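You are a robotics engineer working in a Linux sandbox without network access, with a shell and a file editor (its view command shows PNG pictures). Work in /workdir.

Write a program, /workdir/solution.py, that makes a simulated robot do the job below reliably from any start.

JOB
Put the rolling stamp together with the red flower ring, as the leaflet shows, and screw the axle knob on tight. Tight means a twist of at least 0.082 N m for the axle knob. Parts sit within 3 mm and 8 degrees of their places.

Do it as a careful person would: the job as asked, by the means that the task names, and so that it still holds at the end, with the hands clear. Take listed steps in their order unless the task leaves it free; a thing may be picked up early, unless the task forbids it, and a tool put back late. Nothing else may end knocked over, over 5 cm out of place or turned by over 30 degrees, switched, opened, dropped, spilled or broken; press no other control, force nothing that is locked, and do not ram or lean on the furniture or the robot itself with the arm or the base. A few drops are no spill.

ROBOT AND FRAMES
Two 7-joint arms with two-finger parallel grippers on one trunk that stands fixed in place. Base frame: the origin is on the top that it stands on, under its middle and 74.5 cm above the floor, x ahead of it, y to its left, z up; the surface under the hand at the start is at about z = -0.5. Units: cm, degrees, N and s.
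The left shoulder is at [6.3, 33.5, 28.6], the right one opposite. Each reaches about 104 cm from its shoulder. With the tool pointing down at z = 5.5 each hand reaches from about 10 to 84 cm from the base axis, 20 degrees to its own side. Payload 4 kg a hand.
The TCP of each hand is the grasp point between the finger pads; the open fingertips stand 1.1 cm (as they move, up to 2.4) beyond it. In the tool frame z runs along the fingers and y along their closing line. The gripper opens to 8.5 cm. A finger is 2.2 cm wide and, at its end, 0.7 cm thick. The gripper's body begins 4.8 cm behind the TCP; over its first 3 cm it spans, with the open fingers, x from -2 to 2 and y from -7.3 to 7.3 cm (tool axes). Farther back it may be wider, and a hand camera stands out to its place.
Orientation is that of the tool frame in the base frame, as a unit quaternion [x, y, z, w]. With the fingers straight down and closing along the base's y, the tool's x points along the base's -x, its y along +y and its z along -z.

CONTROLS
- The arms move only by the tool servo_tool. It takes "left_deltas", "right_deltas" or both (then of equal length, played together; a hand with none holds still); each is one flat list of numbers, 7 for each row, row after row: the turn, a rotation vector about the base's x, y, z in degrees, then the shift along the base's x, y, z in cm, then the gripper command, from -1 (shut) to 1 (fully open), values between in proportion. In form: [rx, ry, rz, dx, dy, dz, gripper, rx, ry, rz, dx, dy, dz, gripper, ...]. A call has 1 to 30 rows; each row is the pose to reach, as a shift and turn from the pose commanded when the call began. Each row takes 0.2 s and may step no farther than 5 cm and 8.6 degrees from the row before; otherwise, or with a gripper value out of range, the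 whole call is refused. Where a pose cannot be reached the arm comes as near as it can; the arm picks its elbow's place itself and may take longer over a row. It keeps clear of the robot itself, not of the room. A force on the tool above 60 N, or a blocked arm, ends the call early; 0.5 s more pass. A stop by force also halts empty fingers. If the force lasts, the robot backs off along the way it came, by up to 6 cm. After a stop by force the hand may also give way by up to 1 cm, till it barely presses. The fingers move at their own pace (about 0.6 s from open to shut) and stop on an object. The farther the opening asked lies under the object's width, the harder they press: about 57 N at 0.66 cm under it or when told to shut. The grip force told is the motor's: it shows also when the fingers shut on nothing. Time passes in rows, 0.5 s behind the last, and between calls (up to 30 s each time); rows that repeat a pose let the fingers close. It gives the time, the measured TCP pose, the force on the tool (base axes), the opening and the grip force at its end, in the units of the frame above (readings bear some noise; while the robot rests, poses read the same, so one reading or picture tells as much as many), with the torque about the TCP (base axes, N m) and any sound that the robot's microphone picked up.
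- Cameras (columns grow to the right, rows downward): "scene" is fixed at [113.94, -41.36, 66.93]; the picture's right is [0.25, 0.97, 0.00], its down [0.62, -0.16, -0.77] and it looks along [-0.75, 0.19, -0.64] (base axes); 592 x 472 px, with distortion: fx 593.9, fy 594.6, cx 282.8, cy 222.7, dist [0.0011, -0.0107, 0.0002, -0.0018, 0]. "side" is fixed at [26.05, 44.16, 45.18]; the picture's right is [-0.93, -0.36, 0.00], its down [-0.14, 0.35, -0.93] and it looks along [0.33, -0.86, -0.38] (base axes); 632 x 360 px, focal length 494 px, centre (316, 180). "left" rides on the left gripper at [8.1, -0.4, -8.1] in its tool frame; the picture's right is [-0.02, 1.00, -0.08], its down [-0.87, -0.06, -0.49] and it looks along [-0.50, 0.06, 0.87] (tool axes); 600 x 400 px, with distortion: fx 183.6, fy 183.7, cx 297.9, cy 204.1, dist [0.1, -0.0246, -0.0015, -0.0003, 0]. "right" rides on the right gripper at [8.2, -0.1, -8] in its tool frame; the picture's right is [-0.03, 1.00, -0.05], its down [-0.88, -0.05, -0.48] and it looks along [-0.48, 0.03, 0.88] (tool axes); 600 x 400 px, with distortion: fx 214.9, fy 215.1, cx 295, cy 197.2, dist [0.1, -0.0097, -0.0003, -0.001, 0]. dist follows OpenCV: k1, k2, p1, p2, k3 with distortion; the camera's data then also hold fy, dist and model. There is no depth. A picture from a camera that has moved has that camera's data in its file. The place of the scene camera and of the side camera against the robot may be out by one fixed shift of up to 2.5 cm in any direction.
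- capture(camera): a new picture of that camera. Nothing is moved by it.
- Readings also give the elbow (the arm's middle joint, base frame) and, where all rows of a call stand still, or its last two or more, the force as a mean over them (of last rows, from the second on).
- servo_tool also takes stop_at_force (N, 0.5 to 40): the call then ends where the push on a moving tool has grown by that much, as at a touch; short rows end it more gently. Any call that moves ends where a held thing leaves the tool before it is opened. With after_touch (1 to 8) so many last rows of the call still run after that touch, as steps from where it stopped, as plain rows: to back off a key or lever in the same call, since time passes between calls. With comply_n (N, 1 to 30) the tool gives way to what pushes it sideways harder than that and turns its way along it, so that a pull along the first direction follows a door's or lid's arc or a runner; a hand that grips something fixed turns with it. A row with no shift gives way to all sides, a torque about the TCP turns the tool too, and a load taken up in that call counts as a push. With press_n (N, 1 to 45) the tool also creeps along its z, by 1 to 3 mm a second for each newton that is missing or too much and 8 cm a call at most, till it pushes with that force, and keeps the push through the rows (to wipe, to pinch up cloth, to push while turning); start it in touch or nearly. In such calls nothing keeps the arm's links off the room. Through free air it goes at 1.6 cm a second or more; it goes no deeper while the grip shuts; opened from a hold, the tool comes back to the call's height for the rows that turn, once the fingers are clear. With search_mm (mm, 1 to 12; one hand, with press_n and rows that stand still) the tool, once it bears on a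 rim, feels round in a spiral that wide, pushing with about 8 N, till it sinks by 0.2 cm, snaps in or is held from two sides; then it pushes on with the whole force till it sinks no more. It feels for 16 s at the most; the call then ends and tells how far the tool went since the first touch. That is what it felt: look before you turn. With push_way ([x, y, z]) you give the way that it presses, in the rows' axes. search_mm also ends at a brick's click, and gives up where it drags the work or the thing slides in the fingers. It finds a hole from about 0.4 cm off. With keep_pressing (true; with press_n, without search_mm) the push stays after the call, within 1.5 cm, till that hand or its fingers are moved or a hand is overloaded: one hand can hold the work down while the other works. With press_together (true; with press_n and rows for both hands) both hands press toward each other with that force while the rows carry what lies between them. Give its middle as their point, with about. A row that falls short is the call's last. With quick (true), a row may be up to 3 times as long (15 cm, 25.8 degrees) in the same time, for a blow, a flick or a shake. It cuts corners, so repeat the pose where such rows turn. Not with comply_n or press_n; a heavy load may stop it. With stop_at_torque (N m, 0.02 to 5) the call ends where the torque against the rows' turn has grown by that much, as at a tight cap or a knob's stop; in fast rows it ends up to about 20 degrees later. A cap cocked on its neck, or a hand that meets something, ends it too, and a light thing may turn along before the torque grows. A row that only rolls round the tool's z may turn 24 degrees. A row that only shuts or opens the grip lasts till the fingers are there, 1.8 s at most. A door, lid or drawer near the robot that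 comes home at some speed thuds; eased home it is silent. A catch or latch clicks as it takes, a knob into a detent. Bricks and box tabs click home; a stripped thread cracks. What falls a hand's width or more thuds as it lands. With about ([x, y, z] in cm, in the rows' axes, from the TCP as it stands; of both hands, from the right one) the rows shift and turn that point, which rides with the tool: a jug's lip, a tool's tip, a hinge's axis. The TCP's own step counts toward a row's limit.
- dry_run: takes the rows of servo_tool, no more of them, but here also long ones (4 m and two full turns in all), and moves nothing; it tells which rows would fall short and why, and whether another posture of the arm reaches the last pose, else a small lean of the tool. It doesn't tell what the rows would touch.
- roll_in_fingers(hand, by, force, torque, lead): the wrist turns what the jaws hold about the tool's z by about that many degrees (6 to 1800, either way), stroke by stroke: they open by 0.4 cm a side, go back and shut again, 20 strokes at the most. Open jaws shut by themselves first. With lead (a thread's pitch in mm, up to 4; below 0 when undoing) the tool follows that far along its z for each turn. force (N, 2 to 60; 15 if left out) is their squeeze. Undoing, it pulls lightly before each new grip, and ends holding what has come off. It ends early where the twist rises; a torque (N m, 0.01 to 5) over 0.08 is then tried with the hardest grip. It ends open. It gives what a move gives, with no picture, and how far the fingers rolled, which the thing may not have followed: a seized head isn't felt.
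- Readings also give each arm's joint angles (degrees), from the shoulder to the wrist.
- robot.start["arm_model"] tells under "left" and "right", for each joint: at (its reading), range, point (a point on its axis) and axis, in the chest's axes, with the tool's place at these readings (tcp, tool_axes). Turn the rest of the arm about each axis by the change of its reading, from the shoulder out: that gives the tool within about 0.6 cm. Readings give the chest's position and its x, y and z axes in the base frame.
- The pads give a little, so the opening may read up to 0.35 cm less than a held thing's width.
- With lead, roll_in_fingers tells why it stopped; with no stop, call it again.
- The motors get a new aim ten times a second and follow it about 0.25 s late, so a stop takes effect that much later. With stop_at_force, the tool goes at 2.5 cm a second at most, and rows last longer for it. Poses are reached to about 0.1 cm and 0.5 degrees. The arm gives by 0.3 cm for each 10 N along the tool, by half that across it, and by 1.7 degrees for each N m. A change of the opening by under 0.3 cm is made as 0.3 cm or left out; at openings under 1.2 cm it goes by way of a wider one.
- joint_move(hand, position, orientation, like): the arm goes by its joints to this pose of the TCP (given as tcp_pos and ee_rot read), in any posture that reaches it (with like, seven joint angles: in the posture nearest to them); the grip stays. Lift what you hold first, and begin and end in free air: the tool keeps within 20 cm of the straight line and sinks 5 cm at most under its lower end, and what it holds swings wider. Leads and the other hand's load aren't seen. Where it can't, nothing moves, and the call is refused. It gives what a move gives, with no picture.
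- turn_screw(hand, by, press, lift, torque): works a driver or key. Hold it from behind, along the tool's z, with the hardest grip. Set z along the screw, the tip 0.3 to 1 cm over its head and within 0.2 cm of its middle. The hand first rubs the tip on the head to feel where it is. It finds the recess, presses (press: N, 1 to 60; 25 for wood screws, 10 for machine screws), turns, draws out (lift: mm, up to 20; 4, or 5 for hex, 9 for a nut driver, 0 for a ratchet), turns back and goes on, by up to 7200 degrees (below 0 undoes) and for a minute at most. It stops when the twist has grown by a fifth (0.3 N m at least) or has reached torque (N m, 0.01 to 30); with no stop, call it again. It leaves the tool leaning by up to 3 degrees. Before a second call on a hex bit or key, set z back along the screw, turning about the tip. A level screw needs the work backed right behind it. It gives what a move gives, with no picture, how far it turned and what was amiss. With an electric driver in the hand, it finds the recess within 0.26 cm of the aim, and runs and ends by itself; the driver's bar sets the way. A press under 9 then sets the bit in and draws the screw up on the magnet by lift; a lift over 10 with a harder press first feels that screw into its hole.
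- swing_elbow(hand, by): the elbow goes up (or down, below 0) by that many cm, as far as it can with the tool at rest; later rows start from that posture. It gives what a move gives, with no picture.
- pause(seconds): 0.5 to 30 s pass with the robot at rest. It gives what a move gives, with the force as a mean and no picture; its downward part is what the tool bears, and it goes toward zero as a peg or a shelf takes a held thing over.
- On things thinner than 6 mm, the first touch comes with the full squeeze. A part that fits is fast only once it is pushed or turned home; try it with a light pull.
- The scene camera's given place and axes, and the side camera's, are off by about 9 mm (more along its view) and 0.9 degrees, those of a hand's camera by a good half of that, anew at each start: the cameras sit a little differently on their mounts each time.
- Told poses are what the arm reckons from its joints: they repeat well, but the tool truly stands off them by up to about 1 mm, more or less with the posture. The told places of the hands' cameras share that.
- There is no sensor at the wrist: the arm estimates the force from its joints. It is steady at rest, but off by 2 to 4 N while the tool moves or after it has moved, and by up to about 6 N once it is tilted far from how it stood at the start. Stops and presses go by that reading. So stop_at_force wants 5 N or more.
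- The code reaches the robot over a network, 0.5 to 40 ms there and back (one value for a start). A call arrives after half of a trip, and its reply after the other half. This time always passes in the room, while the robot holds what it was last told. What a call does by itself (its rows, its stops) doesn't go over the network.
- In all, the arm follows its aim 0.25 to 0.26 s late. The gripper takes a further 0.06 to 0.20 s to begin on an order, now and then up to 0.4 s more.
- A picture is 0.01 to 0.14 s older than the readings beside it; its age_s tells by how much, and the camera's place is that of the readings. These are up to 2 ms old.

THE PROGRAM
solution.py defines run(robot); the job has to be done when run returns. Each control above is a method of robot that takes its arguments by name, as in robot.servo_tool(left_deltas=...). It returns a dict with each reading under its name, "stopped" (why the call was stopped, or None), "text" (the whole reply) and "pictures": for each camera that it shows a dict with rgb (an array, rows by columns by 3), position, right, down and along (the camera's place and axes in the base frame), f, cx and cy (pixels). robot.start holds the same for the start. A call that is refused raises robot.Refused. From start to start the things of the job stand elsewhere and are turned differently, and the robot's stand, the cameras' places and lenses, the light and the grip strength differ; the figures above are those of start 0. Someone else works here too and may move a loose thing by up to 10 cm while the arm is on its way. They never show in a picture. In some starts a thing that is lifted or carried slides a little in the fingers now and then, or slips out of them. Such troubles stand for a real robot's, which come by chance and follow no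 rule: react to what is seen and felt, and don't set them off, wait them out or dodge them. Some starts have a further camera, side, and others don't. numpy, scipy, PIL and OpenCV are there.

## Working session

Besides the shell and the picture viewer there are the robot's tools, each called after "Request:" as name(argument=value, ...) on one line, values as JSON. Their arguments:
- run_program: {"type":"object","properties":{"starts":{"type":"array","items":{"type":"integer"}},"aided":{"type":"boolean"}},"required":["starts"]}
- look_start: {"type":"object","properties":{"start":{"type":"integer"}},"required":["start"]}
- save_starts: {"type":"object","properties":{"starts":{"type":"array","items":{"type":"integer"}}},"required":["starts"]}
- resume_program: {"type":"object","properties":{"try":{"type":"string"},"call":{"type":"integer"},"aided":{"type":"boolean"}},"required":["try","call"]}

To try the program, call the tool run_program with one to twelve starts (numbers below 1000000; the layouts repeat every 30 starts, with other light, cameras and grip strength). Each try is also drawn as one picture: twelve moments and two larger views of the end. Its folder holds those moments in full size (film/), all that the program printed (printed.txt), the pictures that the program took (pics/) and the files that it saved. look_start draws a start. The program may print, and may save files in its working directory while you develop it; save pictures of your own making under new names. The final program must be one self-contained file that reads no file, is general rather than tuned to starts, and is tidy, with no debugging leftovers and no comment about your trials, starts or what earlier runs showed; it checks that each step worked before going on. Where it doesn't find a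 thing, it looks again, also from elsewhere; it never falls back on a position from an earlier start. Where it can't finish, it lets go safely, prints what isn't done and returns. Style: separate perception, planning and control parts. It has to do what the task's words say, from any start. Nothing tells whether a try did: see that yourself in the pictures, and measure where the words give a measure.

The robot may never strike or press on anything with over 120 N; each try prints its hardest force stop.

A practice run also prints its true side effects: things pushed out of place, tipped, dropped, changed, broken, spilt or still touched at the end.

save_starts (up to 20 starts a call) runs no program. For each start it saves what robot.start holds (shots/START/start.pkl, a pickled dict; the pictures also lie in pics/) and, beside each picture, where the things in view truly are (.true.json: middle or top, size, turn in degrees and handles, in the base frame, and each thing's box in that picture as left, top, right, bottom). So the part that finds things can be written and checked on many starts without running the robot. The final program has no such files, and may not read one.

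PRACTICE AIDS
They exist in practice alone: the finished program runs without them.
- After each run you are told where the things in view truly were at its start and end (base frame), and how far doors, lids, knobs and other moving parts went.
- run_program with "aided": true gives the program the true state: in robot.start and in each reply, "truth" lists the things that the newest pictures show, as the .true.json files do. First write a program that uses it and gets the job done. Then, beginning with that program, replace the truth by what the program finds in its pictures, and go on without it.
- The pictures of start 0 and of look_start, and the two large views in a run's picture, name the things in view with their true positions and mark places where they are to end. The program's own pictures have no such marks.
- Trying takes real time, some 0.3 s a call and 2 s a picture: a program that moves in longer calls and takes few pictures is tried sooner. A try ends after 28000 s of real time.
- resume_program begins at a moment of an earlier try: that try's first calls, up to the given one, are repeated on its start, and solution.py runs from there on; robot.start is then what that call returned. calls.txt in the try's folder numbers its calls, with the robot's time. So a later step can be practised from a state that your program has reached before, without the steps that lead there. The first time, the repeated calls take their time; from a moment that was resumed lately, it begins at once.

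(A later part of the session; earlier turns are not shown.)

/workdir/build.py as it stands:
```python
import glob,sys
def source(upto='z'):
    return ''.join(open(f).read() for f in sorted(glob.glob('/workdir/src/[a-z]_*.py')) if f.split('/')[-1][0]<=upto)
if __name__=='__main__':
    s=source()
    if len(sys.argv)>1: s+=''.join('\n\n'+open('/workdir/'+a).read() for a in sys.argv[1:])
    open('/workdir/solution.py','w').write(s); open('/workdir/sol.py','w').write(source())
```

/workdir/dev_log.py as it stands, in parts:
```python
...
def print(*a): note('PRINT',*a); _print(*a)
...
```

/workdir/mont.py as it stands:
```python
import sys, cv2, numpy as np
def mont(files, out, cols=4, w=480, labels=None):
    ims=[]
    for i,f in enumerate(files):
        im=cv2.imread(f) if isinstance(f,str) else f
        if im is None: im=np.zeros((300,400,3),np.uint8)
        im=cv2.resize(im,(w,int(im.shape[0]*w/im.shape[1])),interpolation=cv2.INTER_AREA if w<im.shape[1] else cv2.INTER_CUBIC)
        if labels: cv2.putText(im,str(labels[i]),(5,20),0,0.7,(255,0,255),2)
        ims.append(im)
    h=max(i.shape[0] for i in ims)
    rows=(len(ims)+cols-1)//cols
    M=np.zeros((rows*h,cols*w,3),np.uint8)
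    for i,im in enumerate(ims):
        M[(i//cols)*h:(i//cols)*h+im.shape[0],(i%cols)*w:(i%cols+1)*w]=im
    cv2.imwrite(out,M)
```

View /workdir/v/a.png

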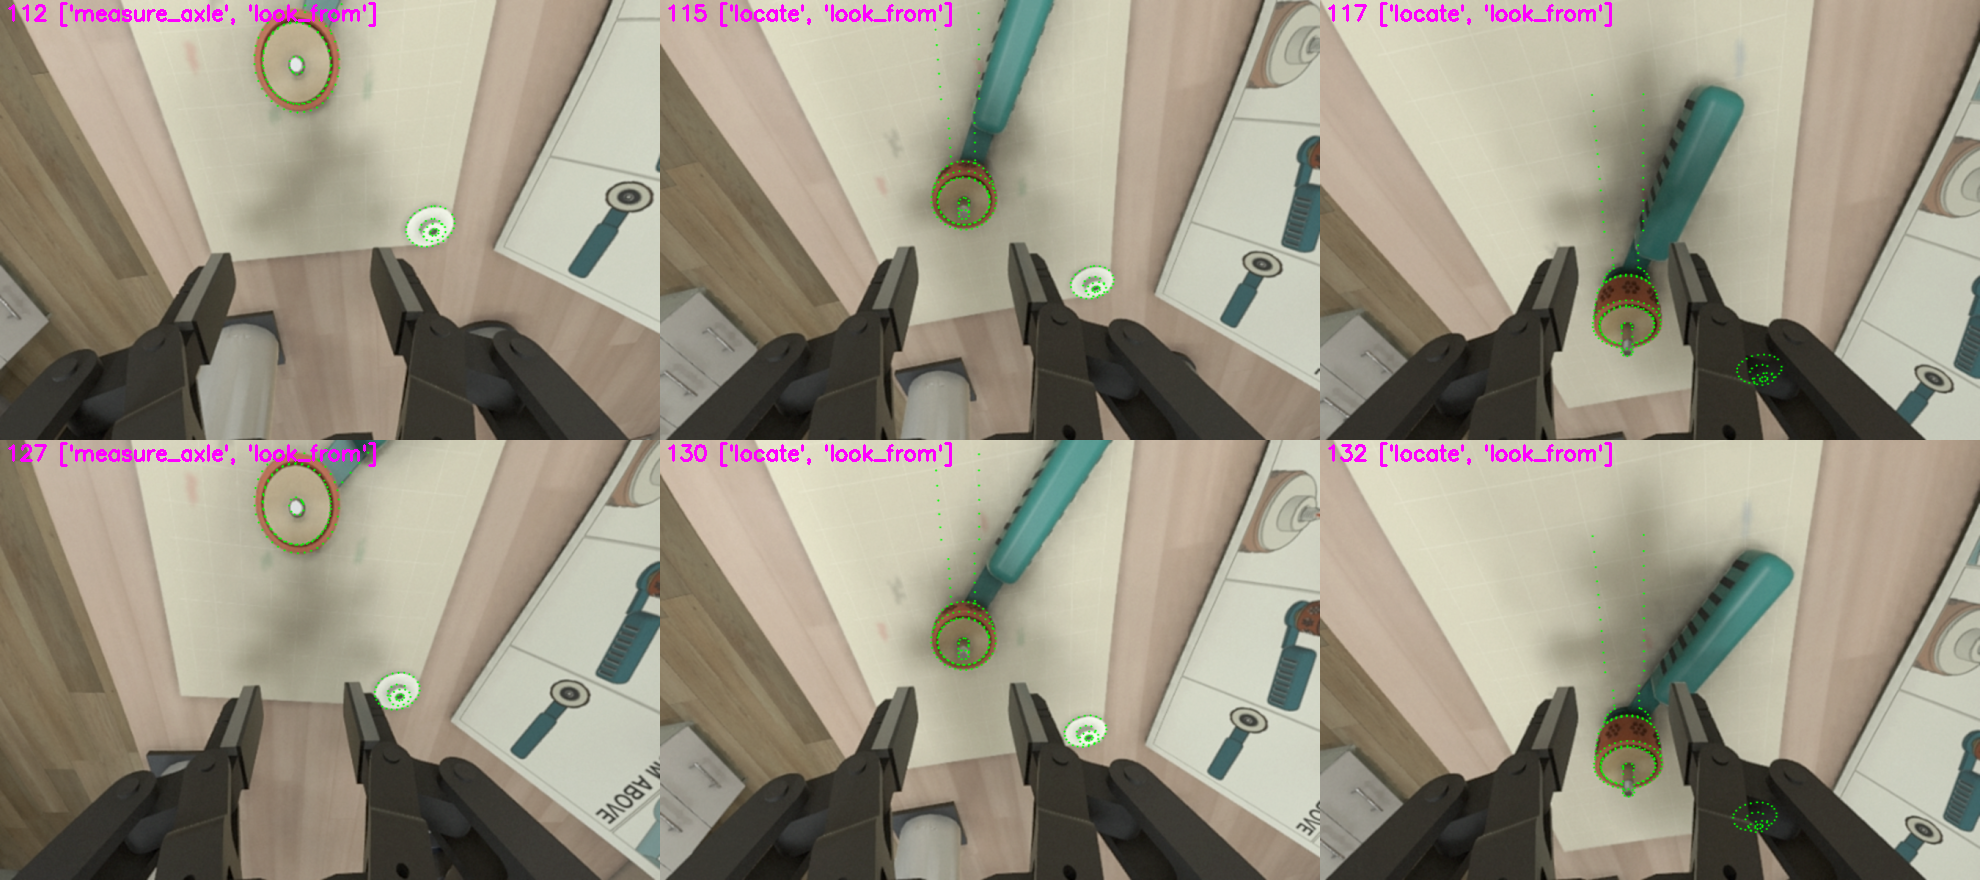

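```bash
cd /workdir && export OMP_NUM_THREADS=1 && cat > tr.sh <<'E'
# usage: tr.sh run pattern before after
grep -m1 -B$3 -A$4 "$2" runs/$1/trace.txt | sed 's/stopped in row/stop/; s/the force on the tool changed[^[]*/force /; s/np.float64//; s/array//g; s/ T [-0-9.]* el [0-9.]*//; s/ t [0-9.]* / /' | tr -d "'" | cut -c1-170
E
bash tr.sh 031_start89 "ring has slid" 8 70
```

```text
116 pic [mount, thread_on, measure_axle, look_from]
   hold flower ring [0.039 0.    2.798] px [-0.   -6.23] None true (([ 0.12, -0.01,  0.4 ]), 3)
117 l [put_down, travel] [55.97, 18.77, 6.32] F [0.7, -0.8, 1.3] w 3.55 3.4  
118 l [lay_down, put_down] [55.87, 18.83, 4.97] F [0.7, -1.1, 1.2] w 3.51 3.5 stop 7 (left hand): force 
119 l [lay_down, put_down] [55.91, 18.81, 4.97] F [0.6, -0.8, 1.4] w 3.55 2.7 stop 1 (left hand): the held thing left the tool; the comman 
120 l [release, set_jaws] [55.91, 18.81, 4.97] F [0.7, -0.8, 1.5] w 6.4 0.1  
121 l [release, rise] [55.93, 18.78, 6.5] F [1.2, -0.3, -0.4] w 6.4 0.0  
122 l [release, rise] [55.9, 18.83, 12.53] F [1.4, -1.5, -0.7] w 6.4 0.1  
PRINT the flower ring has slid in the fingers; trying again
123 l [look_from, travel] [48.06, 21.06, 12.14] F [0.4, -1.4, 0.5] w 6.86 0.1  
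124 pic [take_upright, take, locate, look_from]
125 l [look_from, travel] [55.92, 18.83, 6.7] F [-0.4, -0.8, 1.7] w 6.86 0.1  
126 pic [take_upright, take, locate, look_from]
   measure flower ring (([55.79, 18.83,  0.5 ]), 0, ([-0.11,  0.03,  0.  ]))
127 l [take_upright, take] [55.81, 18.88, 4.69] F [1.7, -0.3, 1.1] w 6.86 0.0  
128 l [take_upright, take] [55.82, 18.85, 3.17] F [0.0, -0.7, 2.5] w 6.86 0.1  
129 l [close_on, set_jaws] [55.9, 18.83, 3.32] F [-0.1, 0.3, 3.1] w 3.51 1.5  
130 pic [_run_code, mount, take_upright, take]
   taken flower ring [0.85 0.13] true (([0.11, 0.03, 0.  ]), 0)
131 l [look_from, travel] [53.39, 17.07, 16.12] F [1.7, -0.7, -0.3] w 3.51 1.9  
132 pic [mount, thread_on, measure_axle, look_from]
   hold flower ring [-0.102  0.     2.819] px [ 0.05 -1.77] None true (([ 0.17, -0.01,  0.  ]), 0)
   axle (([53.04,  8.87,  0.5 ]), (150.9), ([-0.05,  0.08,  0.  ]))
133 l [look_from, travel] [53.02, 8.8, 11.16] F [-0.3, 0.0, 0.4] w 3.51 1.0  
134 pic [_run_code, mount, thread_on, look_from]
   hold flower ring [-0.102  0.     2.819] px [ 0.26 -1.74] None true (([0.2 , 0.02, 0.04]), 0)
135 l [release, set_jaws] [53.02, 8.8, 11.16] F [0.3, 0.1, 0.9] w 6.4 0.2  
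136 l [release, rise] [53.05, 8.8, 12.57] F [0.9, -0.5, -0.2] w 6.4 0.0  
137 l [release, rise] [53.01, 8.78, 12.51] F [0.8, -0.5, -0.3] w 6.4 0.0  
PRINT the flower ring is no longer in the fingers; trying again
138 l [look_from, travel] [54.72, 16.91, 16.11] F [0.6, -1.9, 0.1] w 6.4 0.1  
139 pic [mount, sits, measure_axle, look_from]
   axle (([53.03,  8.88,  0.5 ]), (151.3), ([-0.06,  0.09,  0.  ]))
140 l [sits, travel] [53.03, 8.9, 11.84] F [1.3, -0.9, 0.5] w 4.6 0.1  
141 l [mount, sits] [53.01, 8.86, 8.18] F [-0.4, -0.7, 0.6] w 4.6 0.1 stop 15 (left hand): force 
   PRESS gap 0.99 {stop_at_force: 8}
142 l [mount, sits] [53.13, 8.77, 7.07] F [-0.2, -1.1, 10.8] w 4.64 1.8  
   PRESS gap -0.12 {stop_at_force: 14}
143 l [sits, rise] [52.99, 8.95, 7.98] F [-0.9, -1.2, 0.9] w 4.6 0.1  
144 l [sits, rise] [53.01, 8.88, 12.55] F [0.7, -0.8, -0.9] w 4.6 0.0  
   SITS flower ring True
145 l [look_from, travel] [43.01, 27.17, 10.75] F [1.3, -1.5, 1.5] w 3.78 0.0  
146 pic [take_upright, take, locate, look_from]
147 l [look_from, travel] [51.16, 25.92, 5.72] F [-0.2, -0.2, 2.2] w 3.78 0.0  
148 pic [take_upright, take, locate, look_from]
   measure side disc (([51.13, 25.88,  0.5 ]), 0, ([-0.07, -0.02,  0.  ]))
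149 l [take_upright, take] [51.16, 25.91, 4.95] F [-1.6, -0.3, 1.3] w 3.78 0.1  
150 l [take_upright, take] [51.14, 25.94, 3.42] F [1.5, -0.4, 2.9] w 3.78 0.1  
151 l [close_on, set_jaws] [51.15, 25.94, 3.45] F [1.5, -0.1, 2.2] w 2.15 17.4  
152 pic [_run_code, mount, take_upright, take]
   taken side disc [0.27 1.28] true (([0.07, 0.03, 0.  ]), 0)
153 l [look_from, travel] [53.35, 17.1, 16.22] F [-0.4, 0.7, -0.6] w 2.15 17.6  
154 pic [mount, thread_on, measure_axle, look_from]
   hold side disc [-0.012  0.     2.949] px [ 0.77 -0.09] None true (([ 0.11,  0.06, -0.03]), 1)
   axle (([52.75,  9.07,  0.5 ]), (151.3), ([-0.05,  0.08,  0.  ]))
155 l [look_from, travel] [52.79, 9.04, 11.3] F [-0.2, 0.5, 1.9] w 2.15 17.3  
156 pic [_run_code, mount, thread_on, look_from]
   hold side disc [-0.012  0.     2.949] px [ 0.82 -0.77] None true (([ 0.06,  0.08, -0.05]), 0)
157 l [mount, thread_on] [52.99, 8.96, 11.02] F [-0.5, 0.0, 3.0] w 2.15 17.1 stop 4 (left hand): force 
158 l [mount, thread_on] [53.0, 8.95, 11.01] F [0.3, -1.0, 2.8] w 2.15 17.5 stop 5 (left hand): force 
   TAP side disc BLOCKED [ 0.102 -0.271  7.56 ] [ 0.3 -1.   2.8]
159 l [mount, thread_on] [52.63, 9.08, 11.25] F [1.4, -0.6, 0.8] w 2.15 17.6  
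160 l [let_go, rise] [52.66, 9.03, 12.78] F [0.2, -0.3, -0.6] w 2.15 17.4  
161 l [let_go, rise] [52.67, 9.03, 14.28] F [0.8, -0.9, -0.2] w 2.15 17.6  
162 l [put_down, travel] [51.93, 19.26, 6.4] F [0.3, 0.0, 1.9] w 2.15 17.4  
163 l [lay_down, put_down] [51.96, 19.27, 3.41] F [1.3, -1.6, 2.3] w 2.11 17.3  
164 l [release, set_jaws] [51.96, 19.27, 3.41] F [1.0, -1.7, 2.4] w 3.28 0.1  
165 l [release, rise] [51.89, 19.28, 4.93] F [-0.2, -0.7, -1.1] w 3.28 0.0  
166 l [release, rise] [51.93, 19.24, 12.49] F [0.1, 0.1, -0.3] w 3.28 0.1  
PRINT the side disc does not go on; trying again
167 l [look_from, travel] [44.01, 21.62, 10.67] F [1.2, -1.0, 0.8] w 3.74 0.0  
168 pic [take_upright, take, locate, look_from]
169 l [look_from, travel] [51.86, 19.24, 5.58] F [1.1, -0.9, 0.4] w 3.74 0.0  
170 pic [take_upright, take, locate, look_from]
   measure side disc (([51.9 , 19.21,  0.5 ]), 0, ([0.  , 0.01, 0.  ]))
171 l [take_upright, take] [51.87, 19.23, 4.86] F [1.0, -0.8, 1.6] w 3.74 0.0  
172 l [take_upright, take] [51.82, 19.21, 3.39] F [0.2, -0.5, 1.2] w 3.74 0.0  
173 l [close_on, set_jaws] [51.82, 19.2, 3.39] F [0.0, -0.3, 0.6] w 2.11 17.6  
174 pic [_run_code, mount, take_upright, take]
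```

```bash
cd /workdir && for d in runs/029_* runs/030_* runs/031_*; do echo -n "$(basename $d): "; grep -B4 -A0 -m1 "ease_ring" $d/trace.txt | grep -o " w [0-9.]* [0-9.]*" | head -2 | tr -d '\n'; echo -n " |"; grep "ease_ring" $d/trace.txt | grep -o " w [0-9.]* [0-9.]*" | tr -d '\n'; echo " | $(grep -c 'TAP flower' $d/trace.txt)"; done
```

```text
029_start12:  w 3.57 8.6 w 5.17 90.8 | w 5.25 90.8 w 5.25 90.4 w 5.25 56.2 w 5.25 37.5 | 1
029_start16:  w 3.48 3.4 w 5.24 82.1 | w 5.28 81.3 w 5.28 82.0 w 5.28 82.0 w 5.28 44.0 | 1
029_start2:  w 3.84 35.6 w 5.2 76.5 | w 5.2 76.9 w 5.2 77.2 w 5.2 76.9 w 5.2 40.6 | 1
029_start4:  w 3.6 11.3 w 5.21 82.1 | w 5.24 81.6 w 5.24 81.3 w 5.24 82.3 w 5.24 36.4 | 1
029_start6:  | | 0
029_start7:  w 3.59 5.6 w 5.24 38.0 | w 5.28 37.8 w 5.28 37.0 w 5.28 38.0 w 5.28 23.7 | 1
030_start6:  w 3.48 3.8 w 5.24 44.1 | w 5.28 43.8 w 5.28 44.1 w 5.28 43.8 w 5.28 27.2 | 1
030_start65:  w 3.58 6.9 w 5.15 60.8 | w 5.25 60.7 w 5.25 61.1 w 5.25 60.5 w 5.25 26.1 | 1
030_start70:  | | 0
030_start73:  w 3.55 7.7 w 5.21 87.7 | w 5.23 87.7 w 5.23 87.6 w 5.23 87.2 w 5.23 55.6 | 1
030_start74:  w 3.83 29.3 w 5.21 82.3 | w 5.25 82.0 w 5.25 81.7 w 5.25 81.7 w 5.25 43.7 | 1
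030_start75:  w 3.69 15.1 w 5.12 59.9 | w 5.2 59.4 w 5.2 59.9 w 5.2 59.3 w 5.2 31.6 | 25
030_start77:  w 3.36 5.5 w 5.28 32.3 | w 5.28 33.5 w 5.28 33.2 w 5.28 32.7 w 5.28 20.4 | 1
030_start78:  w 3.71 14.9 w 5.19 72.0 | w 5.28 72.5 w 5.28 71.1 w 5.28 71.7 w 5.28 31.2 | 1
030_start79:  | | 0
030_start80:  | | 0
030_start81:  w 3.64 14.7 w 5.14 87.0 | w 5.21 86.3 w 5.21 86.8 w 5.21 53.8 w 5.21 36.3 | 6
030_start82:  w 3.53 4.2 w 5.24 49.7 | w 5.29 49.6 w 5.29 49.3 w 5.29 49.8 w 5.29 25.5 | 1
031_start70:  w 3.48 3.9 w 5.19 37.4 | w 5.25 37.1 w 5.25 37.0 w 5.25 37.0 w 5.25 23.2 | 1
031_start79:  w 3.61 7.6 w 5.19 57.0 | w 5.28 56.3 w 5.28 57.1 w 5.28 56.9 w 5.28 29.9 | 2
031_start80:  w 3.64 9.3 w 5.14 58.1 | w 5.25 57.7 w 5.25 58.1 w 5.25 57.3 w 5.25 30.6 | 1
031_start83:  w 3.72 15.3 w 5.21 98.4 | w 5.27 98.3 w 5.27 97.7 w 5.27 98.1 w 5.27 42.8 | 1
031_start84:  w 3.51 5.5 w 5.13 97.9 | w 5.19 97.6 w 5.19 98.0 w 5.19 98.0 w 5.19 42.8 | 1
031_start85:  w 3.4 8.2 w 5.2 89.7 | w 5.2 89.2 w 5.2 89.3 w 5.2 89.4 w 5.2 47.4 | 1
031_start86:  w 3.6 8.8 w 5.21 81.9 | w 5.28 82.3 w 5.28 81.3 w 5.28 81.6 w 5.28 51.1 | 2
031_start87:  w 3.93 20.3 w 5.2 48.1 | w 5.28 47.8 w 5.28 47.5 w 5.28 47.6 w 5.28 24.6 | 1
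031_start88:  w 3.57 6.0 w 5.2 59.2 | w 5.27 58.7 w 5.27 59.3 w 5.27 58.5 w 5.27 30.8 | 1
031_start89:  | | 0
031_start91:  w 3.65 15.1 w 5.11 70.6 | w 5.21 70.8 w 5.21 70.4 w 5.21 70.7 w 5.21 37.4 | 1
031_start93:  w 3.72 17.2 w 5.2 53.7 | w 5.24 53.8 w 5.24 54.4 w 5.24 54.1 w 5.24 28.2 | 1
```

```bash
cd /workdir && cat dev_ring.py | head -40; for d in runs/02[0-7]_*; do if [ ! -f $d/trace.txt ]; then echo $d; head -c 1500 $d/printed.txt; fi; done; bash tr.sh 031_start89 "taken flower" 4 4; bash tr.sh 031_start70 "taken flower" 4 14
```

```text
def _run(robot):
    job=Job(robot); job.find_table(); job.survey()
    w=job.worker; R=replace(RING,width=5.3,tips=0.5,squeeze=0.4,aside=0.0)
    job.scene.places[R]=job.scene.places.pop(RING)
    grip=job.locate(R); place=job.scene.places.pop(R); job.scene.places[RING]=place
    w.go(grip,step=0.5)
    for o in (4.9,4.5,4.1,3.7,3.3,2.9):
        w.set_jaws(o); w.look(); _print(o,w.width,w._read('gripper_force'),w.tool.into(vec(*TR['flower ring']['centre'])).round(2),TR['flower ring'].get('size'))
    w.set_jaws(6.5); w.look(); _print(w.tool.into(vec(*TR['flower ring']['centre'])).round(2),TR['flower ring'].get('size'))
    w.set_jaws(4.0); w.look()
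    for k in range(3):
        w.go(grip.shifted(12*UP),step=4.5); w.look(); _print('up',w.width,w._read('gripper_force'),w.tool.into(vec(*TR['flower ring']['centre'])).round(2),TR['flower ring']['tilt'])
        w.go(replace(grip.shifted(12*UP+6*way(120*k)),heading=grip.heading+30),step=4.5); w.look(); _print('side',w.width,w._read('gripper_force'),w.tool.into(vec(*TR['flower ring']['centre'])).round(2),TR['flower ring']['tilt'])
    w.go(grip.shifted(3*UP)); w.go(grip,step=0.5); w.set_jaws(6.5); w.rise(15)
runs/026_start11
0 ["right joints allow a turn about the tool's z of: [230.0, -150.0]"]
1 ["right joints allow a turn about the tool's z of: [230.0, -160.0]"]
2 ["right joints allow a turn about the tool's z of: [220.0, -160.0]"]
3 ["right joints allow a turn about the tool's z of: [220.0, -170.0]"]
4 ["right joints allow a turn about the tool's z of: [220.0, -170.0]", 'stopped in row 1 (right hand): the held thing left the tool; the commanded pose is now the measured one']
5 ["right joints allow a turn about the tool's z of: [210.0, -170.0]"]
6 ["right joints allow a turn about the tool's z of: [210.0, -180.0]"]
7 ["right joints allow a turn about the tool's z of: [200.0, -180.0]"]
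8 ["right joints allow a turn about the tool's z of: [200.0, -190.0]"]
2.5 18.9 [0.09, 0.41, 0.33, 0.29, 0.11, -0.06, 0.02, 0.08, 0.14, 0.08]
open 0.09
0 ["right joints allow a turn about the tool's z of: [240.0, -150.0]"]
1 ["right joints allow a turn about the tool's z of: [230.0, -160.0]", 'stopped in row 2 (right hand): the held thing left the tool; the commanded pose is now the measured one']
2 ["right joints allow a turn about the tool's z of: [230.0, -160.0]"]
3 ["right joints allow a turn about the tool's z of: [220.0, -160.0]", 'stopped in row 1 (right hand): the held thing left the tool; the commanded pose is now the measured one']
4 ["right joints allow a turn about the tool's z of: [220.0, -170.0]"]
5 ["right joints allow a turn about the tool's z of: [210.0, -170.0]"]
6 ["right joints allow a turn aboruns/027_start0
2.5 16.2 [0.01, 0.28, 0.37, 0.33, 0.32, 0.24]
open 0.06 [([52.3, -22.4, 3.5], 109.0), ([54.8, -29.7, 6.7], -83.0)]
2.3 32.5 [0.09, 0.43, 0.34, 0.32, 0.38, 0.47, 0.62]
open -0.04 [([52.3, -22.4, 3.5], 109.0), ([54.8, -29.7, 6.7], -83.0)]
2.0 54.8 [-0.05, 0.86, 0.89, 0.83, 0.81, 0.66, 0.56, 0.42, 0.62, 0.75, 0.98]
open 0.02 [([52.3, -22.4, 3.5], 109.0), ([54.8, -29.7, 6.7], -83.0)]
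111 l [take_upright, take] [34.15, 27.48, 4.69] F [0.4, -0.5, 2.0] w 6.9 0.0  
112 l [take_upright, take] [34.17, 27.44, 3.17] F [-0.2, -1.2, 2.2] w 6.9 0.0  
113 l [close_on, set_jaws] [34.21, 27.47, 3.3] F [0.8, 0.5, 4.2] w 3.47 2.1  
114 pic [_run_code, mount, take_upright, take]
   taken flower ring [1.   0.35] true (([0.08, 0.  , 0.  ]), 0)
115 l [look_from, travel] [53.29, 17.04, 16.2] F [-0.5, -0.3, 0.0] w 3.47 1.8  
116 pic [mount, thread_on, measure_axle, look_from]
   hold flower ring [0.039 0.    2.798] px [-0.   -6.23] None true (([ 0.12, -0.01,  0.4 ]), 3)
117 l [put_down, travel] [55.97, 18.77, 6.32] F [0.7, -0.8, 1.3] w 3.55 3.4  
88 r [take_upright, take] [45.22, -34.1, 4.09] F [1.9, -1.3, -1.3] w 6.87 0.0  
89 r [take_upright, take] [45.2, -34.1, 2.63] F [1.0, -0.7, -1.1] w 6.87 0.1  
90 r [close_on, set_jaws] [45.24, -34.16, 2.85] F [-0.8, -2.1, 4.1] w 3.48 4.9  
91 pic [_run_code, mount, take_upright, take]
   taken flower ring [-0.16  0.  ] true (([-0.03,  0.04, -0.01]), 0)
92 r [look_from, travel] [31.78, -24.73, 15.61] F [2.5, -0.8, -1.0] w 3.48 4.5  
93 pic [mount, thread_on, measure_axle, look_from]
   hold flower ring [-0.025  0.     2.859] px [ 0.1  -0.38] None true (([-0.09,  0.  , -0.05]), 0)
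   axle (([ 3.833e+01, -1.980e+01, -1.000e-02]), (36.0), ([ 0.09, -0.01, -0.01]))
94 r [look_from, travel] [38.34, -19.74, 10.65] F [1.5, -2.7, -0.2] w 3.48 3.9  
95 pic [_run_code, mount, thread_on, look_from]
   hold flower ring [-0.025  0.     2.859] px [-0.41 -0.46] None true (([-0.05,  0.02, -0.01]), 0)
96 r [mount, thread_on] [38.36, -19.72, 7.64] F [2.1, -1.2, -0.9] w 5.19 37.4  
97 r [ease_ring, set_jaws] [38.38, -19.71, 7.66] F [2.1, -1.2, -1.0] w 5.25 37.1  
98 r [ease_ring, set_jaws] [38.37, -19.71, 7.66] F [2.1, -1.2, -1.0] w 5.25 37.0  
99 r [ease_ring, set_jaws] [38.37, -19.72, 7.66] F [2.2, -1.2, -1.0] w 5.25 37.0  
100 r [ease_ring, set_jaws] [38.37, -19.71, 7.64] F [2.2, -1.2, -1.0] w 5.25 23.2  
101 r [mount, thread_on] [38.38, -19.71, 7.65] F [2.2, -1.2, -1.0] w 5.25 23.1  
102 r [mount, thread_on] [38.33, -19.76, 6.89] F [2.7, -3.3, -0.6] w 5.25 22.6  
```

```bash
cd /workdir && cat > solution.py <<'E'
import numpy as np
def run(robot):
    def rows(o,dz=0,n=3): return robot.servo_tool(left_deltas=[0,0,0,0,0,dz,o/8.5*2-1]*n)
    for o in (4.5,3.9,3.45,3.05,2.65,2.25,1.85,1.45):
        r=rows(o); f=[r['left_gripper_force']]+[rows(o,0,1)['left_gripper_force'] for _ in range(3)]
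        t=[t for t in robot.capture(camera='left')['truth'] if t['name']=='flower ring']
        print(o,r['left_gripper_width'],f,r['left_tcp_pos'],r['left_force'],t and (t[0]['centre'],t[0]['size']))
    rows(6.5); r=robot.capture(camera='left')
    print([rows(6.5,0,1)['left_gripper_force'] for _ in range(12)])
E
```

```text
(no output)
```

Request:
resume_program(try="031_start89", call=112, aided=true)

```text
start 89: the program ran to its end; ended at 260 s after 54 calls; force stops 0; side effects: none; picture: runs/032_start89/film.png
truly, at the start (base frame, cm): roller handle middle [47.2, 12.8, 3.8], turned 151.0 degrees; spacer middle [64.1, 3.6, 1.0], turned -172.0 degrees; roller drum middle [82.5, 13.8, 2.0], turned -172.0 degrees; flower ring middle [34.3, 27.4, 1.8], turned 110.0 degrees; side disc middle [51.2, 25.9, 1.1], turned 69.0 degrees; axle knob middle [67.8, 26.6, 1.1], turned 89.0 degrees; rolling stamp leaflet middle [52.1, -16.6, 13.0], turned -170.0 degrees; project board middle [59.6, 14.8, 0.1], turned 173.0 degrees; dot ring middle [75.6, 5.7, 1.8], turned 173.0 degrees
truly, at the end (base frame, cm): roller handle middle [46.4, 12.5, 3.8], turned 151.0 degrees; spacer middle [53.1, 8.8, 1.5], turned 124.0 degrees; roller drum middle [53.1, 8.8, 3.5], turned 108.0 degrees; flower ring middle [34.3, 27.4, 1.8], turned 108.0 degrees; side disc middle [51.2, 25.9, 1.1], turned 69.0 degrees; axle knob middle [67.8, 26.6, 1.1], turned 89.0 degrees; project board middle [59.6, 14.8, 0.1], turned 173.0 degrees; rolling stamp leaflet middle [52.1, -16.6, 13.0], turned -170.0 degrees
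4.5 4.56 [1.2, 1.5, 2.0, 2.1] [34.23, 27.45, 3.25] [1.4, 0.7, 2.8] ([34.3, 27.4, 1.8], [5.3, 5.3, 2.6])
3.9 3.71 [2.1, 2.5, 2.3, 1.9] [34.11, 27.46, 3.21] [-1.4, 0.6, 3.3] ([34.2, 27.4, 1.8], [5.3, 5.3, 2.6])
3.45 3.47 [1.5, 1.8, 2.6, 2.3] [34.22, 27.45, 3.25] [-1.0, -0.4, 3.4] ([34.3, 27.3, 1.8], [5.3, 5.3, 2.6])
3.05 3.08 [4.1, 4.0, 3.7, 3.8] [34.23, 27.44, 3.25] [-0.3, -0.5, 3.2] ([34.3, 27.3, 1.8], [5.3, 5.3, 2.6])
2.65 2.81 [6.4, 5.9, 6.4, 5.7] [34.25, 27.44, 3.22] [0.3, -0.9, 2.4] ([34.3, 27.3, 1.8], [5.3, 5.3, 2.6])
2.25 2.57 [14.7, 14.6, 14.6, 14.8] [34.2, 27.45, 3.23] [0.4, -0.9, 1.2] ([34.3, 27.4, 1.8], [5.3, 5.3, 2.6])
1.85 2.5 [25.9, 26.1, 26.2, 26.1] [34.2, 27.45, 3.23] [0.2, -0.6, 4.0] ([34.3, 27.4, 1.8], [5.3, 5.3, 2.6])
1.45 2.46 [42.1, 41.6, 42.2, 42.1] [34.2, 27.45, 3.23] [0.5, -0.6, 1.4] ([34.3, 27.4, 1.8], [5.3, 5.3, 2.6])
[0.1, 0.1, 0.0, 0.1, 0.0, 0.0, 0.1, 0.0, 0.0, 0.0, 0.0, 0.1]
```

```bash
cd /workdir && python build.py dev_log.py && ls runs/032_start89/pics | head -30 && python - <<'E'
import cv2,glob
from mont import mont
F=sorted(glob.glob('runs/032_start89/pics/*left.png'))[-9:]
mont([cv2.imread(f)[150:400,150:450] for f in F],'v/a.png',5,380)
E
```

```text
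141_left.json
141_left.png
146_left.json
146_left.png
152_left.json
152_left.png
157_left.json
157_left.png
162_left.json
162_left.png
168_left.json
168_left.png
173_left.json
173_left.png
178_left.json
178_left.png
180_left.json
180_left.png
```

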